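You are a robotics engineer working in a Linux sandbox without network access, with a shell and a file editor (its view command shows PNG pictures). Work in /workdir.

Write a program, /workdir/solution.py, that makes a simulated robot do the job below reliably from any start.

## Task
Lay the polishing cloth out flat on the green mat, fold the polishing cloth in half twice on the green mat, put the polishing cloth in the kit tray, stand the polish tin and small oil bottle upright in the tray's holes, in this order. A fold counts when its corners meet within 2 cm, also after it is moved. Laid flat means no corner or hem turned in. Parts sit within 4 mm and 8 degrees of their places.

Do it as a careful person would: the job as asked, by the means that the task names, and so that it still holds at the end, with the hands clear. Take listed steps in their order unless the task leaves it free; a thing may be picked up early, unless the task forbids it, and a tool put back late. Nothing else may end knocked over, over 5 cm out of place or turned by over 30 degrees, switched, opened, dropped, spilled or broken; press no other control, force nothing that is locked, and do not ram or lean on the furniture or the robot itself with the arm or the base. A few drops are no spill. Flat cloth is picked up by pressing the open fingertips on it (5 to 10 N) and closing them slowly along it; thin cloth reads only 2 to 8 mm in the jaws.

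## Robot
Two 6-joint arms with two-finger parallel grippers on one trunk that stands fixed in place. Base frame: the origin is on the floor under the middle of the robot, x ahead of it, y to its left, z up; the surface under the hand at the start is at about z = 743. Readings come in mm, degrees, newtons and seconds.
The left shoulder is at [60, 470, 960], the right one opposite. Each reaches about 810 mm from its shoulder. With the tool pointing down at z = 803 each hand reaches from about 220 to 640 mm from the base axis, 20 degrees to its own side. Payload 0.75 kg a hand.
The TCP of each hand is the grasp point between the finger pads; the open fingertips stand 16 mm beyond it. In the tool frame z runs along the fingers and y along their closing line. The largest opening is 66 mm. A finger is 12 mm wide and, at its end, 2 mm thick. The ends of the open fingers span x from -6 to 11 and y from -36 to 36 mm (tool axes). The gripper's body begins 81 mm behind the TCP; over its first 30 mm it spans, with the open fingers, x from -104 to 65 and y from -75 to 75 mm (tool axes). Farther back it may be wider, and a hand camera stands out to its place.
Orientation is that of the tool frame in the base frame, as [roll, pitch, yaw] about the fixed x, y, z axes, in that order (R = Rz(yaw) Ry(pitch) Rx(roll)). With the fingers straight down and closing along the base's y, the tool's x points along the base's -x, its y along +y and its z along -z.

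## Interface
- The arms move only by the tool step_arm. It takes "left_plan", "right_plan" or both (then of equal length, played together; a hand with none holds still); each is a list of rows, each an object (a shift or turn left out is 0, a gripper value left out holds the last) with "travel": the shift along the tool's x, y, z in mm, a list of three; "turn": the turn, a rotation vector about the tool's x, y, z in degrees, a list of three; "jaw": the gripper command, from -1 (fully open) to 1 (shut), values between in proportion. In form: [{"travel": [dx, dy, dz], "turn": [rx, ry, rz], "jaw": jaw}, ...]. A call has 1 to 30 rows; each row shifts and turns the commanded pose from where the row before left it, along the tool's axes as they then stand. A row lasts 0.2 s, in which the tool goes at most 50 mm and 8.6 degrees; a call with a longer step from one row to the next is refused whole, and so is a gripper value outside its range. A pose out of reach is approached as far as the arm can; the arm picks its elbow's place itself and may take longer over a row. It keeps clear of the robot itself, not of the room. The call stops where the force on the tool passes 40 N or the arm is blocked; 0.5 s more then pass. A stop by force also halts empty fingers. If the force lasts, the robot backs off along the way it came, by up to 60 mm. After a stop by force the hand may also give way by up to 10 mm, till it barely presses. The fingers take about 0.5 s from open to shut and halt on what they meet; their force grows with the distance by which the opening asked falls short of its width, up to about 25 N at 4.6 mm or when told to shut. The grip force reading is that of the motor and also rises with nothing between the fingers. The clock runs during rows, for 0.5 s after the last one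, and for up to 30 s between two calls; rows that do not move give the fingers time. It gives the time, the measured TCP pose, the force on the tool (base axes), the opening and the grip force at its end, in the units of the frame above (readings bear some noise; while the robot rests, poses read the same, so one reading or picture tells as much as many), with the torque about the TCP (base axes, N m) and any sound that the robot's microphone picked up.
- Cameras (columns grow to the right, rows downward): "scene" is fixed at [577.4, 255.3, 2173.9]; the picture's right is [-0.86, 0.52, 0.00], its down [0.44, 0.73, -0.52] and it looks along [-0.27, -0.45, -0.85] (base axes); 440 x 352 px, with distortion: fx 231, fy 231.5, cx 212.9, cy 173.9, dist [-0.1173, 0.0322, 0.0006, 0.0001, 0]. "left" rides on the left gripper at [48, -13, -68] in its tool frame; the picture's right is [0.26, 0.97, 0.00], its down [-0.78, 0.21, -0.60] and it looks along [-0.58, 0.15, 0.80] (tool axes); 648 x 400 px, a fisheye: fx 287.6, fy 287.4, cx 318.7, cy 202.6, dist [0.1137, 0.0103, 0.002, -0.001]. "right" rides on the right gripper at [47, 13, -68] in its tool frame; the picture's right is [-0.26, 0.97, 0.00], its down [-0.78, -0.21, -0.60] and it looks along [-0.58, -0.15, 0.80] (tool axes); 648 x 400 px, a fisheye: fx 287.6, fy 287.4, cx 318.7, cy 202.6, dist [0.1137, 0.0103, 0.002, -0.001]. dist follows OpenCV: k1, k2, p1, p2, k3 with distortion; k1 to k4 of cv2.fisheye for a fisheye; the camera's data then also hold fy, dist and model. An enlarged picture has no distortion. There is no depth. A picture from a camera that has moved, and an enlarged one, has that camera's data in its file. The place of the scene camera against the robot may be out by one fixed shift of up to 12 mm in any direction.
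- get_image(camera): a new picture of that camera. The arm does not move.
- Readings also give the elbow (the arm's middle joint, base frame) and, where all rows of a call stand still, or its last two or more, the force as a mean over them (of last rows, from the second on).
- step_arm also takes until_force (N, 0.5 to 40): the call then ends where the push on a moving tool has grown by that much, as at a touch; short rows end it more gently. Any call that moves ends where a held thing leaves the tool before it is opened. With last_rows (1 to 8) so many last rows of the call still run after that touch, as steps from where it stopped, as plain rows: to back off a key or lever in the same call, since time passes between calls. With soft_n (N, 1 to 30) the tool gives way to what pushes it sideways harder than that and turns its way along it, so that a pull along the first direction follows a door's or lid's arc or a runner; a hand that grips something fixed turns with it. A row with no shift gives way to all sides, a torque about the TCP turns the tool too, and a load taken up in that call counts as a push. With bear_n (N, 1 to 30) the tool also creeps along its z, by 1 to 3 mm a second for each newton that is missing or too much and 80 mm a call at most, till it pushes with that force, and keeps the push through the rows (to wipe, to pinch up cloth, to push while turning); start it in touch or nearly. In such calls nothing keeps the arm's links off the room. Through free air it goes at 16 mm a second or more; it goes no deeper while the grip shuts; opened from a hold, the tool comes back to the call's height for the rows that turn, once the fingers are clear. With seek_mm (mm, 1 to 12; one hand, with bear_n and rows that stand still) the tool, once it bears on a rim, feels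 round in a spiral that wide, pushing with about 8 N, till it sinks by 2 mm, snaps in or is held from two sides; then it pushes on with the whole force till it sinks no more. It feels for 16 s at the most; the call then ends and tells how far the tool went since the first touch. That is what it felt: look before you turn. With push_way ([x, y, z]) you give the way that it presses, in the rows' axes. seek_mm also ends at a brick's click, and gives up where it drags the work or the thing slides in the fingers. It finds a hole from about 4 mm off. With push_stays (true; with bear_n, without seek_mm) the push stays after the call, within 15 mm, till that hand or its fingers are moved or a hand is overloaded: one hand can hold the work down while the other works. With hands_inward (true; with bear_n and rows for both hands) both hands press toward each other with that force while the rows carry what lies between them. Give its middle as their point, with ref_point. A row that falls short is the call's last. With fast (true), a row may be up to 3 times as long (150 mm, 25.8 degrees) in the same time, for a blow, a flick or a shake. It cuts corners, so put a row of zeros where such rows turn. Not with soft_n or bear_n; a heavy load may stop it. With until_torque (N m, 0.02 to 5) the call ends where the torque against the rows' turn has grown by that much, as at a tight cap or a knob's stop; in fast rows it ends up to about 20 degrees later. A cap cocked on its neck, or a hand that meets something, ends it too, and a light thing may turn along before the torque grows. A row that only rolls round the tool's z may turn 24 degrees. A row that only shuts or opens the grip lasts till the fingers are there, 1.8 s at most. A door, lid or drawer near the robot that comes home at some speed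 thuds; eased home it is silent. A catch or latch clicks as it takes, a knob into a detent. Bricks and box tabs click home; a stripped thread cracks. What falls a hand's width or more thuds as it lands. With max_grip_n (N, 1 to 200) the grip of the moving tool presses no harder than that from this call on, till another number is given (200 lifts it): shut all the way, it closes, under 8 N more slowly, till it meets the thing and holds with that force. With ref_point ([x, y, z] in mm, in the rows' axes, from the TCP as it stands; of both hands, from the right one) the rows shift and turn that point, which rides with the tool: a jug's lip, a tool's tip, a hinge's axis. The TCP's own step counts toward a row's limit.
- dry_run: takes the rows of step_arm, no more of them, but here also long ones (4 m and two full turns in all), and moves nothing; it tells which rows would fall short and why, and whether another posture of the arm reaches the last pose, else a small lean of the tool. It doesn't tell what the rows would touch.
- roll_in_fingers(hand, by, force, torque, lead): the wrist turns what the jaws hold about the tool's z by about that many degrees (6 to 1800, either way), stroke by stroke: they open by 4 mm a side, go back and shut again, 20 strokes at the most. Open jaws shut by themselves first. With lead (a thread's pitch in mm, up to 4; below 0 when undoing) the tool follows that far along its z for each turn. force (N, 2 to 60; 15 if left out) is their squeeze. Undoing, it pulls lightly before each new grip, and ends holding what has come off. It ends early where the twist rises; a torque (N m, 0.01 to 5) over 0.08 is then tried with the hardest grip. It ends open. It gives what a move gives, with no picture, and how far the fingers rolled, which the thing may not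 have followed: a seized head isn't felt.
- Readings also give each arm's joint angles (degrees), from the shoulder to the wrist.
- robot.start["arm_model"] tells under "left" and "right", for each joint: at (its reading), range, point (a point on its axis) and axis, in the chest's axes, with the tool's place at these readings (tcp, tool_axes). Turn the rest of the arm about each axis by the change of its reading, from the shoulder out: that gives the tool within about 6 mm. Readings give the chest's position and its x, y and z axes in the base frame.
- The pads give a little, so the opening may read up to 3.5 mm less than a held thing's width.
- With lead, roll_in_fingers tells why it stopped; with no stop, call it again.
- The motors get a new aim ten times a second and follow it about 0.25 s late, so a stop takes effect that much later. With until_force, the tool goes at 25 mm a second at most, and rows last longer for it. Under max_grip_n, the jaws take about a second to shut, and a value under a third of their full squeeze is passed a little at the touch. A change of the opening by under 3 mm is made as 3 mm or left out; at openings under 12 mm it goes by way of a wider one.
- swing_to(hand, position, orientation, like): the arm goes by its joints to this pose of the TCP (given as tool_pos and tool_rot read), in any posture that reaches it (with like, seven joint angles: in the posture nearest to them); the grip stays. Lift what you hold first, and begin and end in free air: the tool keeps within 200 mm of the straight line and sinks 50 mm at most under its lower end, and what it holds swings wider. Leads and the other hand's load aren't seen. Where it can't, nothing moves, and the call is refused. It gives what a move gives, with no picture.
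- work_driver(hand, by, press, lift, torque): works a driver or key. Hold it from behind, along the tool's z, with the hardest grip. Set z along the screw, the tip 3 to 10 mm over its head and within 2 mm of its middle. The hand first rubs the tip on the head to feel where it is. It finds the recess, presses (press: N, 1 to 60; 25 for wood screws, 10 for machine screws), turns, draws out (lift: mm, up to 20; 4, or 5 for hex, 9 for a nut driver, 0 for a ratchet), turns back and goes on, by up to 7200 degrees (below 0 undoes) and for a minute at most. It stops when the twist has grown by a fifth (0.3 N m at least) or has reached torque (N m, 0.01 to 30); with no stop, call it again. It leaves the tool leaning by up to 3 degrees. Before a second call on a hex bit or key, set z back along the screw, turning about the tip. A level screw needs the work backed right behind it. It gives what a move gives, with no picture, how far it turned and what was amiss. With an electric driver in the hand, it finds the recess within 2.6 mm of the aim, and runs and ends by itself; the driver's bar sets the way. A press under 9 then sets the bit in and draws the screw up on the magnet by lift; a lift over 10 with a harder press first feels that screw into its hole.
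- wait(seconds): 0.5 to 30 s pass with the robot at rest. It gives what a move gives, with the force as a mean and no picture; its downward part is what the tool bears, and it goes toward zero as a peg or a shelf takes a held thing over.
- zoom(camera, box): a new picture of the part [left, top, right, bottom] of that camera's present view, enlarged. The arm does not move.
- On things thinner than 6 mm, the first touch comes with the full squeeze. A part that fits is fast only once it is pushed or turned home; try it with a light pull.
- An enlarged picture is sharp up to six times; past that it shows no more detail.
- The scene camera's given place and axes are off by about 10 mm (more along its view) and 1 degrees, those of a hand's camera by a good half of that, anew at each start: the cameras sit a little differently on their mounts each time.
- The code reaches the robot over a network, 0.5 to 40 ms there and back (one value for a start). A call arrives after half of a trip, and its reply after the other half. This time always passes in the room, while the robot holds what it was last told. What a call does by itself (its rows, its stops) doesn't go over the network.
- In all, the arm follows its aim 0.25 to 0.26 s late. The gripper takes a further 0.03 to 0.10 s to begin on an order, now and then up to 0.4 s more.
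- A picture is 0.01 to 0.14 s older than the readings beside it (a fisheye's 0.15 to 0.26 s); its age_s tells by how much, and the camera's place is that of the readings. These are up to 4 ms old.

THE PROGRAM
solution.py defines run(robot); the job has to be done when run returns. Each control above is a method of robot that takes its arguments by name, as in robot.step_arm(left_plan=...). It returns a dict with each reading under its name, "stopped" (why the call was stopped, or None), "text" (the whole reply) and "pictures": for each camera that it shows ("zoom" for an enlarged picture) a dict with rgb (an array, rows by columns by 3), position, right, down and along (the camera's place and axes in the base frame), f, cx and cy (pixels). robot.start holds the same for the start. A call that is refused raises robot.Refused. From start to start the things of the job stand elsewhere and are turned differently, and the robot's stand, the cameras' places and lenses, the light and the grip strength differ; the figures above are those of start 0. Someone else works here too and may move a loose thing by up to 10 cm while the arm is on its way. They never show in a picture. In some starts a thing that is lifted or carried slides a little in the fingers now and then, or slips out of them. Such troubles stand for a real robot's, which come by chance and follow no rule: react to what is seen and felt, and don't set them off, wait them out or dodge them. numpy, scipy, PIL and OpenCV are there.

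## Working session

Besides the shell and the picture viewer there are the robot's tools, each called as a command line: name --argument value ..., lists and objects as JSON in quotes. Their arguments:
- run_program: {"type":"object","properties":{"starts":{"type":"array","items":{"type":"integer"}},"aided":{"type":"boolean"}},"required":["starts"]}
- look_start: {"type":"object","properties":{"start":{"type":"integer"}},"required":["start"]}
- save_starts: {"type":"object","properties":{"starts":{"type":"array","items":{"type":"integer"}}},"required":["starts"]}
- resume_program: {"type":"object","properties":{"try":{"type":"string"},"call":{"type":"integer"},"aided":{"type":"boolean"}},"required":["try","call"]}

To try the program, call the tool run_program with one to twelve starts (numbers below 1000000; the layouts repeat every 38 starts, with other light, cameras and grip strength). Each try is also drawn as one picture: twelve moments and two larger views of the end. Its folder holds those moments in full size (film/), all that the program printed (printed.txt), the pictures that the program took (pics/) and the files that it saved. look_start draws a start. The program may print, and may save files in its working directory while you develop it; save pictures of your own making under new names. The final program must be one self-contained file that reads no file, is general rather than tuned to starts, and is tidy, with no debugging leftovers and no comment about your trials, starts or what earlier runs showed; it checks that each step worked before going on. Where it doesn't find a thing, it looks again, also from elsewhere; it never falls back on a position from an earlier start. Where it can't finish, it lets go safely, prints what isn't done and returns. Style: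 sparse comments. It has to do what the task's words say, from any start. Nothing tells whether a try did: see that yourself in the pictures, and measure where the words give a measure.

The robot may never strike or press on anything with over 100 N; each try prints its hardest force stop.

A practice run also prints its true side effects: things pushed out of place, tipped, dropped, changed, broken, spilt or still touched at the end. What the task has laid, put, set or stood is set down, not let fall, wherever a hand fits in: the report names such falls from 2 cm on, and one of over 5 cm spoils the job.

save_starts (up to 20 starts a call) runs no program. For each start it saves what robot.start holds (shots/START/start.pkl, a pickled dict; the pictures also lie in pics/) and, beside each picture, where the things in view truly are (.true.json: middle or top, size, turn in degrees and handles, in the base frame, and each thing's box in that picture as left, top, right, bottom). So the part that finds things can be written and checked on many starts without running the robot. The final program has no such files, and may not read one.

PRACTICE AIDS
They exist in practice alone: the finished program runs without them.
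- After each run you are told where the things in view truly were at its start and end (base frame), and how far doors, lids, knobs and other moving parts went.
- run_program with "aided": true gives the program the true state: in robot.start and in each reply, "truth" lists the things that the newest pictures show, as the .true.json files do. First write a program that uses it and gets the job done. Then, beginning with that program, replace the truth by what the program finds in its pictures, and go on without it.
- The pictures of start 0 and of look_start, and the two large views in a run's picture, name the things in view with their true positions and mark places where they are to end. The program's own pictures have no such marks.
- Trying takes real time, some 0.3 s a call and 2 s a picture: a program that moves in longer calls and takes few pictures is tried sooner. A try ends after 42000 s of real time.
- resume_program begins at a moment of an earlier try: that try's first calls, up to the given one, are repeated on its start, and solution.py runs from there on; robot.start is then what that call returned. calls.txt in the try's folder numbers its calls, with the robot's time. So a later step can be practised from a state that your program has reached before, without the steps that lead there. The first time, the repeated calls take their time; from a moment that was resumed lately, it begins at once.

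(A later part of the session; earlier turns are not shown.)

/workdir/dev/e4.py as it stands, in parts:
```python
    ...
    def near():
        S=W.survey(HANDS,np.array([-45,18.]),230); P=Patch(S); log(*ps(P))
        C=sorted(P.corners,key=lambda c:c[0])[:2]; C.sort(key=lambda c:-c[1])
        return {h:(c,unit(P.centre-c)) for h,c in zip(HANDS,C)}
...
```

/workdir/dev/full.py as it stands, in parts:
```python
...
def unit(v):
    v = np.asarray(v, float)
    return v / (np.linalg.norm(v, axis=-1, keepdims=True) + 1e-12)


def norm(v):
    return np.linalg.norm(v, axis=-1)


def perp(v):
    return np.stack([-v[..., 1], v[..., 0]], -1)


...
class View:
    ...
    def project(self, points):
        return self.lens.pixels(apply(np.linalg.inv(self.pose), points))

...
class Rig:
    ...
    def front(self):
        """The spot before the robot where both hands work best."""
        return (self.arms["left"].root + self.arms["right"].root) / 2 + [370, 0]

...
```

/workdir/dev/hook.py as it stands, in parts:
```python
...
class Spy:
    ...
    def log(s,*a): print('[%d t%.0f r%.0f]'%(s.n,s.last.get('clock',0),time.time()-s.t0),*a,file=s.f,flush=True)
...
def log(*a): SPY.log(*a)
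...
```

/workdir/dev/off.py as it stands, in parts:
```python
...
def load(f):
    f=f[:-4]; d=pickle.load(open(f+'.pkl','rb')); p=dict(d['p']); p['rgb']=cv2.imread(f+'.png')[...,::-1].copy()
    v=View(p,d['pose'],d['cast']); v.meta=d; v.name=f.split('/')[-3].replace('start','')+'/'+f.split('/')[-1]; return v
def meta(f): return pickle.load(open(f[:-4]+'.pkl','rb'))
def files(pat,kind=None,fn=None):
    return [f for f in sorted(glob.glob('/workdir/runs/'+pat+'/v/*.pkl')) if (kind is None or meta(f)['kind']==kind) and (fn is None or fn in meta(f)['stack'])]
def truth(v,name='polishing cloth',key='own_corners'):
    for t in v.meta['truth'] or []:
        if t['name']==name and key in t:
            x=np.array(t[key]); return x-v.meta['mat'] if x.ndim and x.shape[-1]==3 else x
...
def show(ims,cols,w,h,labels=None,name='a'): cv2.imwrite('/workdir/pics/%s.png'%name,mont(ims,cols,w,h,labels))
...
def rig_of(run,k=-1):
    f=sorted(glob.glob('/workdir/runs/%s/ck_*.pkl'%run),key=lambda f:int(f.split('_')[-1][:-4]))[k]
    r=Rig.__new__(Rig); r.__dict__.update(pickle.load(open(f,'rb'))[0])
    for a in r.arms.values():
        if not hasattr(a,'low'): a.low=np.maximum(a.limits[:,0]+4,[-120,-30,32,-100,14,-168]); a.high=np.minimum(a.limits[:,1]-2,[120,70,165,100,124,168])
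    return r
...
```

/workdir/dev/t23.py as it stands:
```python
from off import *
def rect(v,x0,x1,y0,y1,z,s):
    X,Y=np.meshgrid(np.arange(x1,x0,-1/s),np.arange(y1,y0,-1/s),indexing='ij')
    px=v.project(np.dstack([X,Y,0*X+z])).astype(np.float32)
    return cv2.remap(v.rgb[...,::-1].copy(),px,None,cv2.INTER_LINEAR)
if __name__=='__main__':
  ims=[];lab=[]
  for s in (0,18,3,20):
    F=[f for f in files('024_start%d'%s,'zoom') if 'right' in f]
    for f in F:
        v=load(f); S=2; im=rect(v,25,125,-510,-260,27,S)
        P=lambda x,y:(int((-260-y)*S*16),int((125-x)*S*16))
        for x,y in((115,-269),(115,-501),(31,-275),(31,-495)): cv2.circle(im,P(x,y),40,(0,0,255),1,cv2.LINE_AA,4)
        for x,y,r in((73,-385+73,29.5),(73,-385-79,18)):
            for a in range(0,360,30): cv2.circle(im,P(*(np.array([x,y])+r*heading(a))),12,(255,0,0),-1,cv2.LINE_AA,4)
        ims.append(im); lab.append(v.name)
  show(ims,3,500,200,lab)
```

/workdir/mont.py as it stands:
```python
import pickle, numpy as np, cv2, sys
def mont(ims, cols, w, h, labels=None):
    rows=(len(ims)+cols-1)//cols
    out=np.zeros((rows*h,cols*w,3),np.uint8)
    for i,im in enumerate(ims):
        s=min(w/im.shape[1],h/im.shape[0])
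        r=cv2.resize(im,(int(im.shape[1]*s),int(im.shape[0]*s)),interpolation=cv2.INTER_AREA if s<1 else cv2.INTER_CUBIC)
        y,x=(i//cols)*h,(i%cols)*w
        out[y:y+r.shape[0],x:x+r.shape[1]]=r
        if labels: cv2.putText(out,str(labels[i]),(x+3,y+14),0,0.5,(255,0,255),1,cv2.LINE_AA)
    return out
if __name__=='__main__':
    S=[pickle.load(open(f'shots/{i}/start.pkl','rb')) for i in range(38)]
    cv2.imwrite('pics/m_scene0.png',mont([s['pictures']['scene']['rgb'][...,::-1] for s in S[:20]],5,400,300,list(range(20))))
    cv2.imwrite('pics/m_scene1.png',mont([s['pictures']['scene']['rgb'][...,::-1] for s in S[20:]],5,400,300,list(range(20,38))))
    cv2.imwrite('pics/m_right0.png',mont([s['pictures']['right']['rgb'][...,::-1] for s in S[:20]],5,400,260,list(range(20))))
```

run_program --starts '[1,2,6,18,25,28,0,21,10,7,20,14]' --aided true

```text
start 1: the program ran to its end; ended at 318 s after 211 calls; force stops 0; side effects: none; picture: runs/073_start1/film.png
truly, at the start (base frame, mm): polishing cloth middle [370.0, 15.0, 760.0], its own corners [[332.0, 120.0, 744.0], [368.0, 17.0, 744.0], [432.0, -127.0, 744.0], [307.0, 67.0, 744.0]], 27% lying open; green mat top [393.0, 81.0, 743.0], turned -90.0 degrees; kit tray top [314.0, -304.0, 745.0], turned -90.0 degrees; polish tin middle [351.0, 391.0, 754.0], turned -119.0 degrees; small oil bottle middle [595.0, 386.0, 777.0], turned -56.0 degrees; four-slot shelf middle [383.0, 780.0, 746.0], turned -90.0 degrees; three-slot shelf middle [473.0, 780.0, 746.0], turned -90.0 degrees; kit tray middle [353.0, -304.0, 755.0], turned -90.0 degrees; sample fob middle [554.0, 766.0, 760.0], turned -90.0 degrees; sample fob middle [554.0, 719.0, 760.0], turned -90.0 degrees; yellow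 sample disc middle [602.0, 731.0, 773.0], turned -90.0 degrees; red sample disc middle [602.0, 789.0, 773.0], turned -90.0 degrees; sample holder middle [578.0, 790.0, 748.0], turned -90.0 degrees
truly, at the end (base frame, mm): polishing cloth middle [317.0, -298.0, 749.0], its own corners [[395.0, -221.0, 749.0], [398.0, -225.0, 748.0], [412.0, -236.0, 755.0], [381.0, -224.0, 750.0]], 27% lying open; green mat top [393.0, 81.0, 743.0], turned -90.0 degrees; kit tray top [314.0, -304.0, 745.0], turned -90.0 degrees; polish tin middle [351.0, 391.0, 754.0], turned -119.0 degrees; small oil bottle middle [595.0, 386.0, 777.0], turned -56.0 degrees; kit tray middle [353.0, -304.0, 755.0], turned -90.0 degrees; teak offcut middle [768.0, -279.0, 751.0], turned -102.0 degrees; enamel can middle [778.0, -419.0, 767.0], turned -81.0 degrees; teal dowel middle [416.0, -649.0, 783.0], turned -90.0 degrees; teal dowel middle [454.0, -649.0, 783.0], turned -90.0 degrees; dowel holder middle [378.0, -649.0, 751.0], turned -90.0 degrees

start 2: the program ran to its end; ended at 434 s after 300 calls; force stops 0; side effects: none; picture: runs/073_start2/film.png
truly, at the start (base frame, mm): polishing cloth middle [461.0, 38.0, 761.0], its own corners [[397.0, 115.0, 745.0], [430.0, 17.0, 744.0], [559.0, -60.0, 744.0], [391.0, 71.0, 749.0]], 19% lying open; green mat top [443.0, 31.0, 743.0], turned -90.0 degrees; kit tray top [364.0, -354.0, 745.0], turned -90.0 degrees; polish tin middle [328.0, 341.0, 754.0], turned 94.0 degrees; small oil bottle middle [399.0, 339.0, 777.0], turned 99.0 degrees; kit tray middle [403.0, -354.0, 755.0], turned -90.0 degrees
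truly, at the end (base frame, mm): polishing cloth middle [368.0, -347.0, 749.0], its own corners [[445.0, -265.0, 751.0], [450.0, -298.0, 755.0], [438.0, -266.0, 746.0], [456.0, -288.0, 746.0]], 27% lying open; green mat top [443.0, 31.0, 743.0], turned -90.0 degrees; kit tray top [364.0, -354.0, 745.0], turned -90.0 degrees; polish tin middle [328.0, 341.0, 754.0], turned 94.0 degrees; small oil bottle middle [399.0, 339.0, 777.0], turned 99.0 degrees; kit tray middle [403.0, -354.0, 755.0], turned -90.0 degrees; teak offcut middle [818.0, -329.0, 751.0], turned -102.0 degrees; enamel can middle [828.0, -469.0, 767.0], turned -81.0 degrees; teal dowel middle [466.0, -699.0, 783.0], turned -90.0 degrees; teal dowel middle [428.0, -699.0, 783.0], turned -90.0 degrees; teal dowel middle [504.0, -699.0, 783.0], turned -90.0 degrees; dowel holder middle [428.0, -699.0, 751.0], turned -90.0 degrees; four-slot shelf middle [433.0, 730.0, 746.0], turned -90.0 degrees

start 6: the program ran to its end; ended at 324 s after 216 calls; force stops 0; side effects: none; picture: runs/073_start6/film.png
truly, at the start (base frame, mm): polishing cloth middle [494.0, 169.0, 757.0], its own corners [[416.0, 234.0, 744.0], [474.0, 151.0, 744.0], [638.0, 131.0, 747.0], [410.0, 172.0, 744.0]], 25% lying open; green mat top [443.0, 131.0, 743.0], turned -90.0 degrees; kit tray top [364.0, -254.0, 745.0], turned -90.0 degrees; polish tin middle [304.0, 443.0, 754.0], turned -39.0 degrees; small oil bottle middle [390.0, 459.0, 777.0], turned -9.0 degrees; kit tray middle [403.0, -254.0, 755.0], turned -90.0 degrees
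truly, at the end (base frame, mm): polishing cloth middle [447.0, 71.0, 755.0], its own corners [[556.0, 47.0, 744.0], [511.0, 45.0, 744.0], [528.0, 5.0, 752.0], [525.0, 34.0, 744.0]], 23% lying open; green mat top [443.0, 131.0, 743.0], turned -90.0 degrees; kit tray top [364.0, -254.0, 745.0], turned -90.0 degrees; polish tin middle [304.0, 443.0, 754.0], turned -39.0 degrees; small oil bottle middle [390.0, 459.0, 777.0], turned -9.0 degrees

start 18: the program ran to its end; ended at 399 s after 259 calls; force stops 0; side effects: none; picture: runs/073_start18/film.png
truly, at the start (base frame, mm): polishing cloth middle [522.0, -119.0, 756.0], its own corners [[451.0, -15.0, 744.0], [534.0, -125.0, 744.0], [637.0, -224.0, 744.0], [450.0, -128.0, 744.0]], 28% lying open; green mat top [543.0, -69.0, 743.0], turned -90.0 degrees; kit tray top [464.0, -454.0, 745.0], turned -90.0 degrees; polish tin middle [521.0, 280.0, 754.0], turned -161.0 degrees; small oil bottle middle [559.0, 208.0, 777.0], turned 171.0 degrees; four-slot shelf middle [533.0, 630.0, 746.0], turned -90.0 degrees; three-slot shelf middle [623.0, 630.0, 746.0], turned -90.0 degrees; kit tray middle [503.0, -454.0, 755.0], turned -90.0 degrees; sample fob middle [704.0, 616.0, 760.0], turned -90.0 degrees; sample fob middle [704.0, 569.0, 760.0], turned -90.0 degrees; sample holder middle [728.0, 640.0, 748.0], turned -90.0 degrees; red sample disc middle [752.0, 639.0, 773.0], turned -90.0 degrees; yellow sample disc middle [752.0, 581.0, 773.0], turned -90.0 degrees
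truly, at the end (base frame, mm): polishing cloth middle [493.0, 3.0, 745.0], its own corners [[325.0, -150.0, 744.0], [357.0, 146.0, 744.0], [659.0, 159.0, 744.0], [646.0, -159.0, 744.0]], 99% lying open; green mat top [543.0, -69.0, 743.0], turned -90.0 degrees; kit tray top [464.0, -454.0, 745.0], turned -90.0 degrees; polish tin middle [521.0, 280.0, 754.0], turned -161.0 degrees; small oil bottle middle [559.0, 208.0, 777.0], turned 171.0 degrees; kit tray middle [503.0, -454.0, 755.0], turned -90.0 degrees
EXC Failure('the polishing cloth could not be laid flat')

start 25: the program ran to its end; ended at 352 s after 229 calls; force stops 0; side effects: none; picture: runs/073_start25/film.png
truly, at the start (base frame, mm): polishing cloth middle [459.0, 85.0, 756.0], its own corners [[372.0, 138.0, 744.0], [453.0, 63.0, 744.0], [587.0, 59.0, 749.0], [372.0, 69.0, 744.0]], 25% lying open; green mat top [493.0, 81.0, 743.0], turned -90.0 degrees; kit tray top [414.0, -304.0, 745.0], turned -90.0 degrees; polish tin middle [329.0, 388.0, 754.0], turned 165.0 degrees; small oil bottle middle [512.0, 371.0, 777.0], turned 117.0 degrees
truly, at the end (base frame, mm): polishing cloth middle [419.0, 25.0, 745.0], its own corners [[568.0, 198.0, 744.0], [583.0, -118.0, 751.0], [266.0, -141.0, 746.0], [265.0, 165.0, 761.0]], 97% lying open; green mat top [493.0, 81.0, 743.0], turned -90.0 degrees; kit tray top [414.0, -304.0, 745.0], turned -90.0 degrees; polish tin middle [329.0, 388.0, 754.0], turned 165.0 degrees; small oil bottle middle [512.0, 371.0, 777.0], turned 117.0 degrees; kit tray middle [453.0, -304.0, 755.0], turned -90.0 degrees
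EXC Failure('the polishing cloth could not be laid flat')

start 28: the program ran to its end; ended at 270 s after 181 calls; force stops 0; side effects: none; picture: runs/073_start28/film.png
truly, at the start (base frame, mm): polishing cloth middle [496.0, -29.0, 759.0], its own corners [[412.0, 34.0, 744.0], [478.0, -44.0, 744.0], [646.0, -105.0, 744.0], [428.0, -52.0, 744.0]], 27% lying open; green mat top [443.0, -19.0, 743.0], turned -90.0 degrees; kit tray top [364.0, -404.0, 745.0], turned -90.0 degrees; polish tin middle [374.0, 289.0, 754.0], turned -87.0 degrees; small oil bottle middle [513.0, 261.0, 777.0], turned 16.0 degrees
truly, at the end (base frame, mm): polishing cloth middle [389.0, -28.0, 747.0], its own corners [[319.0, 138.0, 744.0], [305.0, -182.0, 744.0], [308.0, -190.0, 747.0], [324.0, 121.0, 746.0]], 49% lying open; green mat top [443.0, -19.0, 743.0], turned -90.0 degrees; kit tray top [364.0, -404.0, 745.0], turned -90.0 degrees; polish tin middle [374.0, 289.0, 754.0], turned -87.0 degrees; small oil bottle middle [513.0, 261.0, 777.0], turned 16.0 degrees

start 0: the program ran to its end; ended at 234 s after 167 calls; force stops 0; side effects: none; picture: runs/073_start0/film.png
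truly, at the start (base frame, mm): polishing cloth middle [527.0, -31.0, 758.0], its own corners [[487.0, 74.0, 751.0], [524.0, -35.0, 744.0], [611.0, -105.0, 747.0], [472.0, 26.0, 749.0]], 24% lying open; green mat top [493.0, -19.0, 743.0], turned -90.0 degrees; kit tray top [414.0, -404.0, 745.0], turned -90.0 degrees; polish tin middle [313.0, 280.0, 754.0], turned -92.0 degrees; small oil bottle middle [448.0, 271.0, 777.0], turned 172.0 degrees; kit tray middle [453.0, -404.0, 755.0], turned -90.0 degrees
truly, at the end (base frame, mm): polishing cloth middle [392.0, -25.0, 746.0], its own corners [[319.0, 145.0, 746.0], [302.0, 110.0, 760.0], [324.0, -190.0, 757.0], [316.0, -175.0, 747.0]], 52% lying open; green mat top [493.0, -19.0, 743.0], turned -90.0 degrees; kit tray top [414.0, -404.0, 745.0], turned -90.0 degrees; polish tin middle [313.0, 280.0, 754.0], turned -92.0 degrees; small oil bottle middle [448.0, 271.0, 777.0], turned 172.0 degrees

start 21: the program ran to its end; ended at 432 s after 289 calls; force stops 0; side effects: none; picture: runs/073_start21/film.png
truly, at the start (base frame, mm): polishing cloth middle [471.0, -24.0, 758.0], its own corners [[387.0, 30.0, 744.0], [482.0, -38.0, 744.0], [614.0, -57.0, 756.0], [391.0, -19.0, 745.0]], 24% lying open; green mat top [443.0, -69.0, 743.0], turned -90.0 degrees; kit tray top [364.0, -454.0, 745.0], turned -90.0 degrees; polish tin middle [392.0, 234.0, 754.0], turned -136.0 degrees; small oil bottle middle [477.0, 231.0, 777.0], turned 65.0 degrees; kit tray middle [403.0, -454.0, 755.0], turned -90.0 degrees
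truly, at the end (base frame, mm): polishing cloth middle [374.0, -451.0, 749.0], its own corners [[330.0, -353.0, 750.0], [308.0, -396.0, 764.0], [299.0, -360.0, 747.0], [306.0, -373.0, 754.0]], 27% lying open; green mat top [443.0, -69.0, 743.0], turned -90.0 degrees; kit tray top [364.0, -454.0, 745.0], turned -90.0 degrees; polish tin middle [392.0, 234.0, 754.0], turned -136.0 degrees; small oil bottle middle [477.0, 231.0, 777.0], turned 65.0 degrees; kit tray middle [403.0, -454.0, 755.0], turned -90.0 degrees; four-slot shelf middle [433.0, 630.0, 746.0], turned -90.0 degrees

start 10: the program ran to its end; ended at 294 s after 198 calls; force stops 0; side effects: none; picture: runs/073_start10/film.png
truly, at the start (base frame, mm): polishing cloth middle [373.0, -40.0, 757.0], its own corners [[345.0, 59.0, 753.0], [378.0, -47.0, 744.0], [452.0, -190.0, 747.0], [308.0, 12.0, 744.0]], 27% lying open; green mat top [393.0, -19.0, 743.0], turned -90.0 degrees; kit tray top [314.0, -404.0, 745.0], turned -90.0 degrees; polish tin middle [247.0, 307.0, 754.0], turned 86.0 degrees; small oil bottle middle [528.0, 299.0, 777.0], turned 171.0 degrees; kit tray middle [353.0, -404.0, 755.0], turned -90.0 degrees
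truly, at the end (base frame, mm): polishing cloth middle [326.0, -401.0, 750.0], its own corners [[244.0, -326.0, 751.0], [260.0, -306.0, 746.0], [266.0, -302.0, 749.0], [297.0, -318.0, 749.0]], 28% lying open; green mat top [393.0, -19.0, 743.0], turned -90.0 degrees; kit tray top [314.0, -404.0, 745.0], turned -90.0 degrees; polish tin middle [247.0, 307.0, 754.0], turned 86.0 degrees; small oil bottle middle [528.0, 299.0, 777.0], turned 171.0 degrees; kit tray middle [353.0, -404.0, 755.0], turned -90.0 degrees

start 7: the program ran to its end; ended at 249 s after 161 calls; force stops 0; side effects: none; picture: runs/073_start7/film.png
truly, at the start (base frame, mm): polishing cloth middle [419.0, -140.0, 759.0], its own corners [[383.0, -40.0, 744.0], [418.0, -135.0, 744.0], [520.0, -235.0, 744.0], [349.0, -121.0, 744.0]], 27% lying open; green mat top [393.0, -69.0, 743.0], turned -90.0 degrees; kit tray top [314.0, -454.0, 745.0], turned -90.0 degrees; polish tin middle [251.0, 242.0, 754.0], turned 137.0 degrees; small oil bottle middle [504.0, 246.0, 777.0], turned 69.0 degrees; kit tray middle [353.0, -454.0, 755.0], turned -90.0 degrees
truly, at the end (base frame, mm): polishing cloth middle [398.0, -42.0, 747.0], its own corners [[323.0, 119.0, 753.0], [319.0, -199.0, 746.0], [306.0, -199.0, 747.0], [335.0, 125.0, 745.0]], 48% lying open; green mat top [393.0, -69.0, 743.0], turned -90.0 degrees; kit tray top [314.0, -454.0, 745.0], turned -90.0 degrees; polish tin middle [251.0, 242.0, 754.0], turned 137.0 degrees; small oil bottle middle [504.0, 246.0, 777.0], turned 69.0 degrees

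start 20: the program ran to its end; ended at 261 s after 171 calls; force stops 0; side effects: none; picture: runs/073_start20/film.png
truly, at the start (base frame, mm): polishing cloth middle [432.0, 46.0, 760.0], its own corners [[352.0, 112.0, 744.0], [425.0, 29.0, 744.0], [572.0, 14.0, 744.0], [357.0, 48.0, 753.0]], 21% lying open; green mat top [443.0, 81.0, 743.0], turned -90.0 degrees; kit tray top [364.0, -304.0, 745.0], turned -90.0 degrees; polish tin middle [618.0, 404.0, 754.0], turned -167.0 degrees; small oil bottle middle [300.0, 378.0, 777.0], turned -22.0 degrees; kit tray middle [403.0, -304.0, 755.0], turned -90.0 degrees
truly, at the end (base frame, mm): polishing cloth middle [373.0, -296.0, 750.0], its own corners [[452.0, -218.0, 746.0], [466.0, -253.0, 754.0], [460.0, -216.0, 751.0], [453.0, -220.0, 748.0]], 27% lying open; green mat top [443.0, 81.0, 743.0], turned -90.0 degrees; kit tray top [364.0, -304.0, 745.0], turned -90.0 degrees; polish tin middle [618.0, 404.0, 754.0], turned -167.0 degrees; small oil bottle middle [300.0, 378.0, 777.0], turned -22.0 degrees; kit tray middle [403.0, -304.0, 755.0], turned -90.0 degrees; teak offcut middle [818.0, -279.0, 751.0], turned -102.0 degrees; enamel can middle [828.0, -419.0, 767.0], turned -81.0 degrees; teal dowel middle [504.0, -649.0, 783.0], turned -90.0 degrees; dowel holder middle [428.0, -649.0, 751.0], turned -90.0 degrees

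start 14: the program ran to its end; ended at 260 s after 170 calls; force stops 0; side effects: none; picture: runs/073_start14/film.png
truly, at the start (base frame, mm): polishing cloth middle [422.0, -79.0, 758.0], its own corners [[333.0, -19.0, 744.0], [397.0, -102.0, 744.0], [575.0, -129.0, 744.0], [355.0, -93.0, 744.0]], 25% lying open; green mat top [393.0, -19.0, 743.0], turned -90.0 degrees; kit tray top [314.0, -404.0, 745.0], turned -90.0 degrees; polish tin middle [271.0, 295.0, 754.0], turned -60.0 degrees; small oil bottle middle [562.0, 282.0, 777.0], turned 4.0 degrees; kit tray middle [353.0, -404.0, 755.0], turned -90.0 degrees
truly, at the end (base frame, mm): polishing cloth middle [318.0, -408.0, 749.0], its own corners [[245.0, -337.0, 761.0], [244.0, -328.0, 746.0], [253.0, -306.0, 748.0], [255.0, -338.0, 750.0]], 27% lying open; green mat top [393.0, -19.0, 743.0], turned -90.0 degrees; kit tray top [314.0, -404.0, 745.0], turned -90.0 degrees; polish tin middle [271.0, 295.0, 754.0], turned -60.0 degrees; small oil bottle middle [562.0, 282.0, 777.0], turned 4.0 degrees; kit tray middle [353.0, -404.0, 755.0], turned -90.0 degrees; four-slot shelf middle [383.0, 680.0, 746.0], turned -90.0 degrees; three-slot shelf middle [473.0, 680.0, 746.0], turned -90.0 degrees; teal dowel middle [302.0, -749.0, 783.0], turned -90.0 degrees
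```

```bash
cd /workdir/dev; python3 sp.py '073*'; cd ..; grep -E 'fit_end|hang' runs/073*/log.txt | sed 's/runs.073_start//; s/.log.txt:\[[0-9]* t[0-9]* r[0-9]*\]//' | cut -c1-150; cd dev; python3 t43.py '073*' 'CHECKPOINT flat' 110 190 1 5
```

```text
0: <34 a0.24> p11[0.9 1.8] lay132/144 <77 a0.58> p22[1.8 2.6] lay272/263 <134 a1.00 u0.7> p22[1.8 1.5] fold <167 MIS [41, 19]> foldFAIL t234
1: <38 a0.28> p11[1.8 1.6] lay168/164 <67 a0.80> p21[1.4 1.3] lay272/271 <106 a0.99 u0.7> p22[1.6 1.4] fold <144 MIS [3, 27]> p11[7.0 4.8] fold <173 MIS 28> p1[65.9 1.8] pack <207 MIS 33> t314
10: <34 a0.27> p11[1.6 1.5] lay296/300 <70 a0.99 u1.3> p11[1.6 1.3] lay256/258 <96 a1.00 u0.5> p22[7.9 1.1] fold <125 MIS [38, 12]> p11[5.2 5.0] fold <156 MIS 45> p1[66.0 1.9] pack <194 MIS 53> t290
14: <34 a0.26> p12[1.5 1.5] lay288/284 <70 a0.98 u0.4> p22[1.1 1.9] fold <97 MIS [18, 18]> p11[9.5 7.0] fold <133 MIS 28> p1[65.7 8.2] pack <166 MIS 34> t257
18: <38 a0.29> p21[1.6 1.8] lay304/348 <79 a0.68> p12[1.3 1.8] lay132/113 <142 a0.48> STOP158  the arm would meet the other arm; short by 12.0 m p22[1.8 1.3] lay204/274 <187 a0.98 u2.2> p11[1.8 1.8] lay192/193 <215 a0.88> p11[1.3 2.1] lay204/203 <241 a0.68> p22[1.6 1.6] lay268/266 devmod.Failure: the polishing cloth could not be laid flat t399
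2: <38 a0.19> p1[1.8 65.9] trail <79 a0.34> p12[1.7 1.8] lay368/364 <133 a0.62> p12[1.7 1.8] lay272/255 <168 a1.00 u0.7> p22[1.7 2.1] fold <220 MIS [21, 23]> p11[4.8 5.3] fold <251 MIS 31> p1[65.9 2.0] pack <296 MIS 35> t430
20: <34 a0.21> p12[1.2 1.2] lay284/302 <72 a0.99 u0.5> p22[1.6 1.6] fold <99 MIS [12, 13]> p11[4.7 5.1] fold <134 MIS 25> p1[65.5 2.0] pack <167 MIS 38> t257
21: <38 a0.24> p11[2.3 1.7] lay136/157 <81 a0.61> p11[1.6 1.7] lay232/238 <119 a0.98 u2.1> p22[1.7 1.6] lay260/253 <143 a0.99 u0.8> p12[1.3 1.8] lay276/283 <165 a1.00 u0.5> p22[2.0 1.6] fold <205 MIS [31, 21]> p11[5.4 7.0] fold <244 MIS 42> p1[66.0 1.9] pack <285 MIS 50> t429
25: <38 a0.25> p11[1.5 1.9] layFAIL268/381 <90 a0.55> p21[1.9 1.9] lay180/161 <116 a0.74> p21[1.9 1.9] lay192/174 <155 a0.83> p21[1.9 2.2] lay268/285 <181 a1.00 u1.1> p11[1.9 2.2] lay268/275 <210 a1.01 u1.1> p22[2.2 1.5] lay296/274 devmod.Failure: the polishing cloth could not be laid flat t352
28: <34 a0.28> p11[1.6 1.6] lay192/205 <72 a0.77> p12[1.6 2.4] lay268/261 <116 a0.99 u1.1> p22[1.6 1.6] lay296/269 <154 a1.00 u1.0> p22[1.6 1.6] fold <181 MIS [17, 9]> foldFAIL t269
6: <38 a0.25> p11[1.7 1.7] lay180/167 <65 a0.63> p21[1.7 1.7] lay280/295 <106 a0.99 u0.9> p21[1.7 1.7] lay272/256 <141 a1.01 u0.6> p22[2.0 1.7] fold <172 MIS [22, 21]> p11[4.6 5.0] fold <206 MIS 51> packFAIL t324
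7: <38 a0.27> p22[1.5 1.1] lay276/262 <76 a0.98 u0.5> p12[1.5 1.1] lay268/259 <98 a0.99 u0.5> p12[1.5 1.9] lay272/260 <132 a0.99 u0.6> p22[1.5 1.9] fold <161 MIS [15, 13]> foldFAIL t249
0 fit_end left [0. 0.] true [-0.1 15.7  4. ]
0 fit_end right [0. 0.] true [-1.1 30.7 12. ]
1 fit_end left [0. 0.] true [-12.6 -10.4   4. ]
1 fit_end right [0. 0.] true [21.4  6.6  1. ]
1 hang [[-3, -66, -147], [-12, -72, -140], [10, -75, -140], [1, -53, -141]] dz 4 [6.9, 4.8]
1 hang [[3, -70, -145], [-4, -75, -140], [20, -80, -134], [9, -60, -139]] dz 1 [6.7, 4.6]
10 fit_end left [0. 0.] true [32.4 -3.8  1. ]
10 fit_end right [0. 0.] true [-17.6  18.2   6. ]
10 hang [[21, 84, -132], [-13, 78, -139], [-4, 77, -147], [7, 45, -136]] dz -2 [5.2, 5.0]
10 hang [[20, 80, -129], [-8, 74, -145], [4, 70, -150], [12, 39, -136]] dz -6 [5.7, 5.0]
14 fit_end left [0. 0.] true [ 14.7 -17.3   1. ]
14 fit_end right [-13.3   0. ] true [-0.   2.7  4. ]
14 hang [[20, 81, -139], [-26, 74, -137], [-7, 76, -157], [5, 68, -133]] dz 0 [9.5, 4.9]
14 hang [[18, 82, -137], [-22, 73, -138], [-5, 77, -157], [5, 70, -131]] dz -0 [4.8, 4.9]
2 fit_end left [0. 0.] true [ -7.4 -27.2   5. ]
2 fit_end right [0.6 0. ] true [  2.  -11.2   1. ]
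2 hang [[10, -68, -146], [31, -70, -121], [-16, -63, -144], [0, -82, -124]] dz -0 [4.8, 5.3]
2 hang [[14, -64, -148], [37, -68, -120], [-11, -57, -148], [6, -81, -127]] dz 2 [4.8, 5.2]
20 fit_end left [0. 0.] true [-10.  -13.7   4. ]
20 fit_end right [0. 0.] true [-7.  -6.7  3. ]
20 hang [[-19, -74, -149], [23, -93, -123], [8, -85, -147], [-13, -78, -143]] dz -2 [4.7, 5.1]
20 hang [[-10, -74, -151], [23, -93, -121], [10, -82, -148], [-3, -77, -146]] dz -0 [4.7, 4.7]
21 fit_end left [10.2  0. ] true [3.  9.2 3. ]
21 fit_end right [-4.3  0. ] true [ 6.5 21.2  1. ]
21 hang [[5, 52, -155], [23, 61, -116], [-12, 78, -149], [0, 74, -134]] dz 3 [5.4, 7.0]
21 hang [[17, 50, -154], [32, 58, -113], [0, 77, -151], [11, 73, -134]] dz 3 [5.4, 5.0]
28 fit_end left [0. 0.] true [2.3 5.6 3. ]
28 fit_end right [-9.7 11.7] true [-1.   2.9  1. ]
6 fit_end left [0. 0.] true [-12.1   2.    3. ]
6 fit_end right [0. 0.] true [ 1.9 15.   1. ]
6 hang [[-14, 51, -186], [-24, 40, -170], [15, -14, -172], [0, 1, -176]] dz -1 [4.6, 4.6]
6 hang [[-24, 53, -179], [-25, 37, -165], [22, 3, -176], [5, 20, -179]] dz -4 [4.6, 4.6]
7 fit_end left [0. 0.] true [10.2 -3.3  5. ]
7 fit_end right [0. 0.] true [-18.8  -1.3   4. ]
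10
```

View /workdir/pics/a.png

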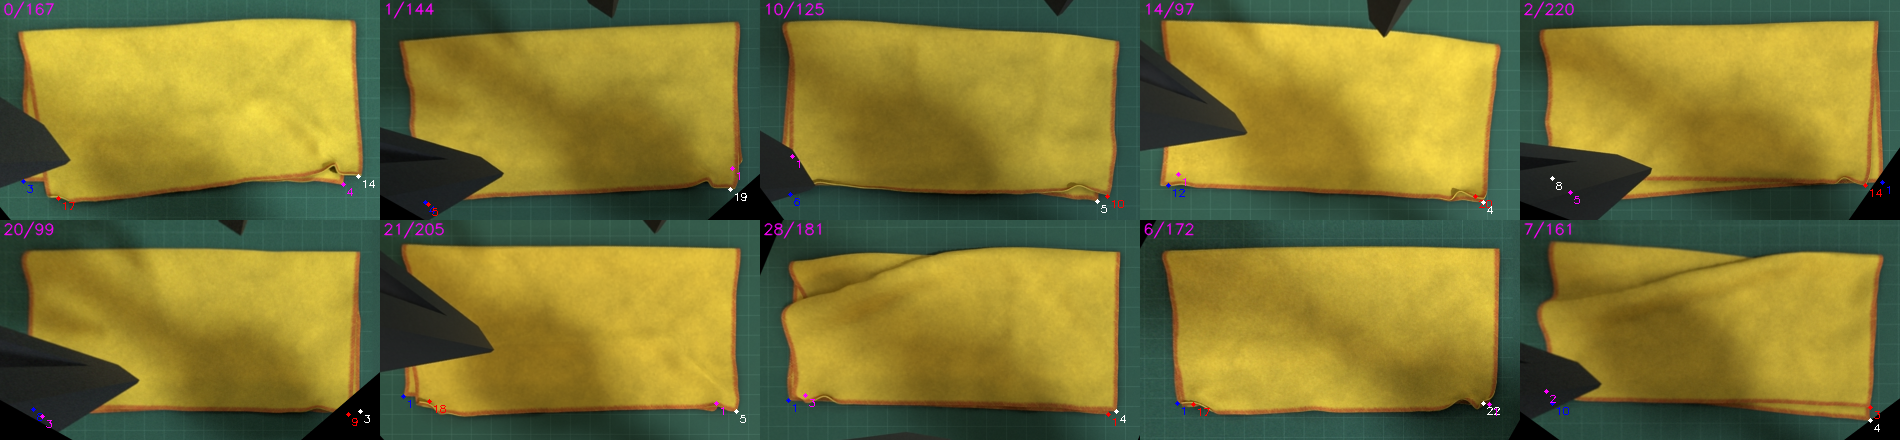

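```bash
cd /workdir/dev; cat > t71.py <<'E'
from off import *
ims=[];L=[]
for p in sys.argv[1].split(','):
    fs=[f for f in files(p,'look','fold_over') if 'pinch' not in meta(f)['stack'] and 'find_edge' in meta(f)['stack']]
    for f in fs:
        v=load(f); im=v.rgb[...,::-1].copy(); T=truth(v); T=T[np.argsort(T[:,2])[:2]]
        for u in v.project(T): cv2.circle(im,(int(u[0]),int(u[1])),4,(255,0,255),1)
        ims.append(im[:260]); L.append(v.name)
show(ims,4,460,185,L)
E
python3 t71.py '073_start0,073_start1,073_start10,073_start14,073_start2,073_start20,073_start28,073_start7'
```

```text
(no output)
```

View /workdir/pics/a.png

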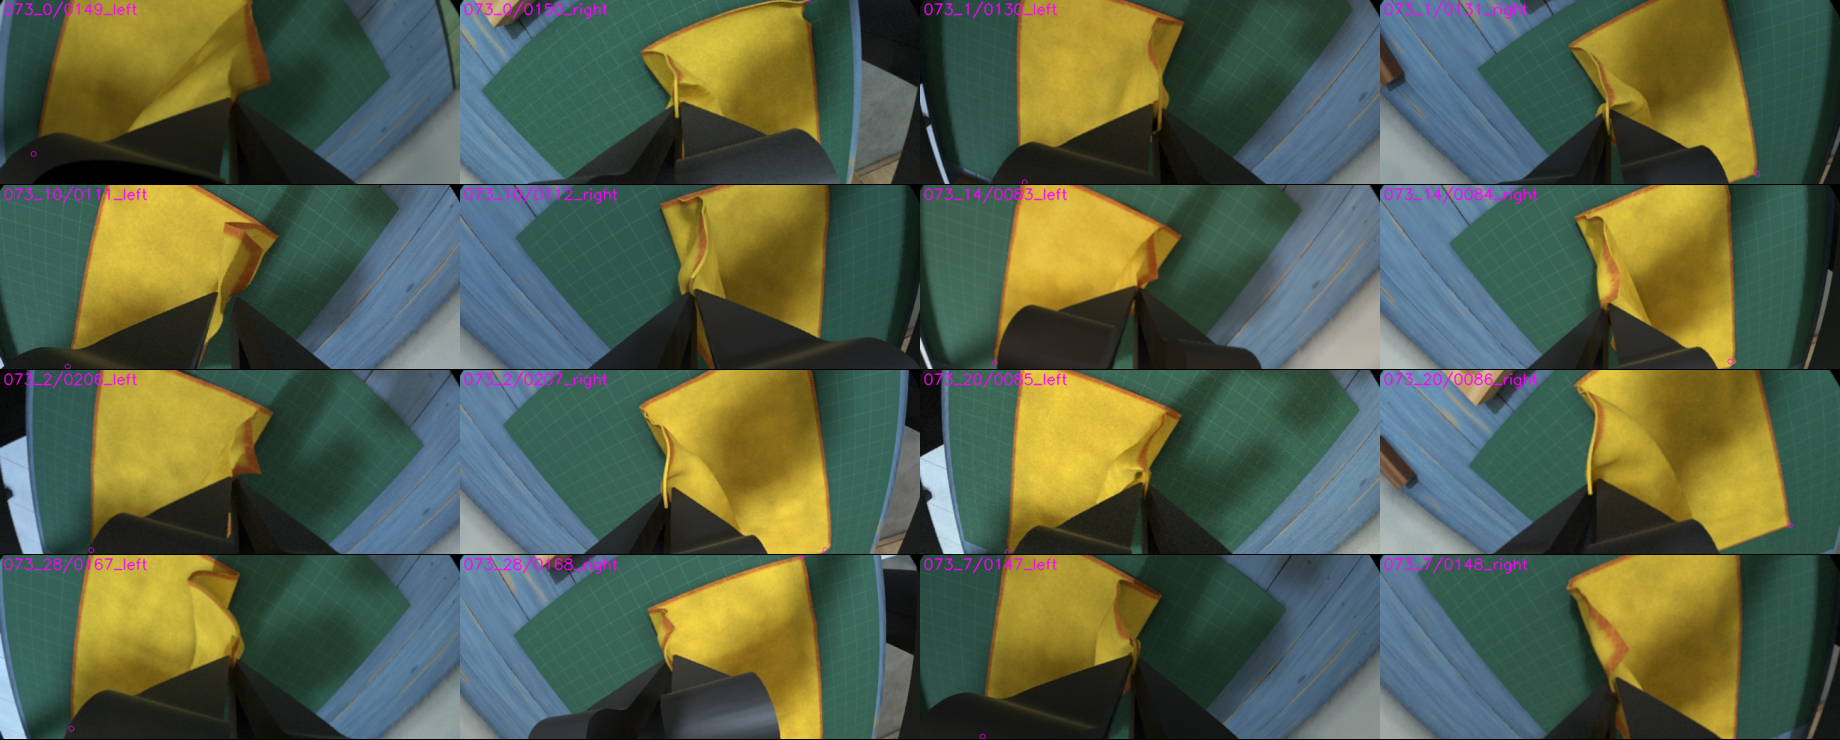

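```bash
cd /workdir/dev; cat t43.py; cat > t75.py <<'E'
# stagger of the layers (bottom to top) through the steps: along | across | z
from off import *
import re,ast
def stages(f):
    out=[]; last=None; side=None
    for l in open(f):
        m=re.match(r'\[(\d+) t\d+ r\d+\] (\w+) ?(.*)',l)
        if not m: continue
        n,k,r=m.groups(); T=re.search(r'\[\[.*\]\]',r)
        if k=='patch' and T: last=np.array(ast.literal_eval(T[0]),float)
        if k=='hang': out.append(('hang',n,np.array(ast.literal_eval(T[0]),float)))
        if k=='CHECKPOINT' and last is not None: out.append((r.strip(),n,last))
    return out
def fm(v): return ' '.join('%3d'%round(x) for x in v)
if __name__=='__main__':
  for f in sorted(sum([glob.glob('/workdir/runs/%s/log.txt'%p) for p in sys.argv[1].split(',')],[])):
    run=f.split('/')[-2]; S=stages(f)
    if len(S)<2: continue
    m=1 if rig_of(run).front[1]>0 else -1; order=None
    for k,n,C in S:
        if k=='flat':
            far=np.argsort(C[:,0])[2:]; near=np.argsort(C[:,0])[:2]
            if rig_of(run).front[0]<-100: far,near=near,far
            far=far[np.argsort(m*C[far,1])]; near=near[np.argsort(m*C[near,1])]; order=[far[0],near[0],near[1],far[1]]
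            D=C[order]; print(run,n,'flat hems %.0f %.0f diag %.0f'%(norm(D[0]-D[3]),norm(D[1]-D[2]),norm(D[0]-D[2])-norm(D[1]-D[3])),'z',fm(D[:,2])); continue
        if order is None: continue
        D=C[order]; mis=norm(D[:,None]-D).max()
        if k=='strip':
            u=unit((D[2]+D[3]-D[0]-D[1])[:2]); c=D[:,:2].mean(0); a=np.abs((D[:,:2]-c)@u); b=(D[:,:2]-c)@perp(u)*m; z=D[:,2]; mis=max(norm(D[0]-D[1]),norm(D[2]-D[3]))
        elif k=='hang': a,b,z=-D[:,2],m*D[:,1],D[:,0]
        elif k=='packet': a,b,z=D[:,0],m*D[:,1],D[:,2]
        elif k=='packed': a,b,z=D[:,1],-m*D[:,0],D[:,2]
        else: continue
        if k!='hang' or 'h' in sys.argv: print('   %-6s %4s'%(k,n),fm(a-a.mean()),'|',fm(b-b.mean()),'|',fm(z),'MIS %.0f'%mis)
E
python3 t75.py '073*'; python3 t43.py '073*' 'CHECKPOINT strip' 125 125 1.5 4
```

```text
# surveyed cloth after a logged event with the true corners: t43 'RUN*' event halfx halfy scale cols [which view]
from off import *
from t23 import rect
import re
ims=[];lab=[]; hx,hy,s,cols=map(float,sys.argv[3:7])
for run in sorted(sum([glob.glob('/workdir/runs/'+p) for p in sys.argv[1].split(',')],[])):
    run=os.path.basename(run); F=files(run,'zoom'); on=False
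    for l in open('/workdir/runs/%s/log.txt'%run):
        if re.search(r'\] '+sys.argv[2],l): on=True
        m=re.match(r'\[(\d+) .*\] patch u([\d.]+)',l)
        if m and on:
            on=False; n=int(m[1]); v=load([f for f in F if int(os.path.basename(f)[:4])<=n][-1]); c=ClothMap(v).points(); c=(c.min(0)+c.max(0))/2
            im=cv2.resize(rect(v,c[0]-hx,c[0]+hx,c[1]-hy,c[1]+hy,3,2*s),None,fx=.5,fy=.5,interpolation=cv2.INTER_AREA); T=truth(v)
            for t,col in zip(T if T is not None else [],((255,0,0),(0,0,255),(255,255,255),(255,0,255))):
                u=(int((c[1]+hy-t[1])*s),int((c[0]+hx-t[0])*s)); cv2.circle(im,u,2,col,-1); cv2.putText(im,'%d'%t[2],(u[0]+3,u[1]+11),0,.35,col,1)
            ims.append(im); lab.append('%s/%d'%(run[9:],n))
show(ims,int(cols),int(2*hy*s),int(2*hx*s),lab); print(len(ims))
073_start0 134 flat hems 322 313 diag 22 z   1  12   4   1
   strip   167   8  -8  17 -17 |  -4   4  -9   9 |  14   4   3  17 MIS 41
073_start1 106 flat hems 315 312 diag -26 z   1   3   1   1
   strip   144  -1   1   2  -2 |   1  -1 -10  10 |   5   4   1  19 MIS 28
   packet  187  -3   3   2  -2 |   4   0 -14  12 |   3   4   4  15 MIS 29
   packed  207   2   6   2 -10 |   2  -2 -16  16 |   5   6   7  12 MIS 34
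073_start10 96 flat hems 321 311 diag -24 z   2   5   1   3
   strip   125   5  -5   0   0 |  -3   3 -19  19 |  10   5   1   6 MIS 38
   packet  174   1   9  -1  -8 |   9   4 -28  16 |   1   3   4  15 MIS 46
   packed  194   7  11  -5 -13 |   7   1 -30  23 |   3   6   6   8 MIS 54
073_start14 70 flat hems 322 309 diag -26 z   1   3   3   2
   strip    97  -4   4  -5   5 |  -3   3  -6   6 |  20   4   1  12 MIS 19
   packet  147  -6  19  -9  -3 |   4  -2  -6   4 |   1   2   4  15 MIS 28
   packed  166  -1  21 -11 -10 |   5  -4  -6   4 |   3   5   7  18 MIS 35
073_start2 168 flat hems 322 312 diag 8 z   2   5   2   1
   strip   220   9  -9   9  -9 |  -7   7  -1   1 |   8   5   1  14 MIS 23
   packet  265   5 -13  14  -6 | -10  11  -4   2 |   1   1   4  16 MIS 31
   packed  296  13  -9  14 -19 |  -9   9  -2   3 |   3   3   8  12 MIS 35
073_start20 72 flat hems 316 322 diag 16 z   3   4   2   3
   strip    99   4  -4   6  -6 |  -3   3  -1   1 |   8   3   3   9 MIS 14
   packet  148   3   3   7 -12 |  -7  -6   1  11 |   1   3   5  11 MIS 25
   packed  167   9   7  11 -26 |  -6  -5   2   8 |   3   5   8  11 MIS 39
073_start21 165 flat hems 327 310 diag 18 z   2   1   2   2
   strip   205  10 -10  13 -13 |   4  -4  -2   2 |   5   1   1  18 MIS 31
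   packet  266   7  -5  17 -19 |  12   6 -18   0 |   1   9   3  19 MIS 43
   packed  285  10  -2  18 -26 |  12   5 -19   3 |   4  11   7  21 MIS 50
073_start28 154 flat hems 312 318 diag 15 z   1   1   3   7
   strip   181   4  -4   8  -8 |  -2   2   3  -3 |   4   1   1   3 MIS 18
073_start6 141 flat hems 320 314 diag -17 z   3   3   1   1
   strip   172  -8   8   3  -3 |   0   0   0   0 |  17   1   1  22 MIS 23
   packet  216 -19  26  -5  -2 | -12 -14  -1  28 |   1   1   1   9 MIS 51
073_start7 132 flat hems 324 323 diag -8 z   1   5   5   3
   strip   161   0   0   3  -3 |  -6   6  -6   6 |   3   4   2  10 MIS 16
7
```

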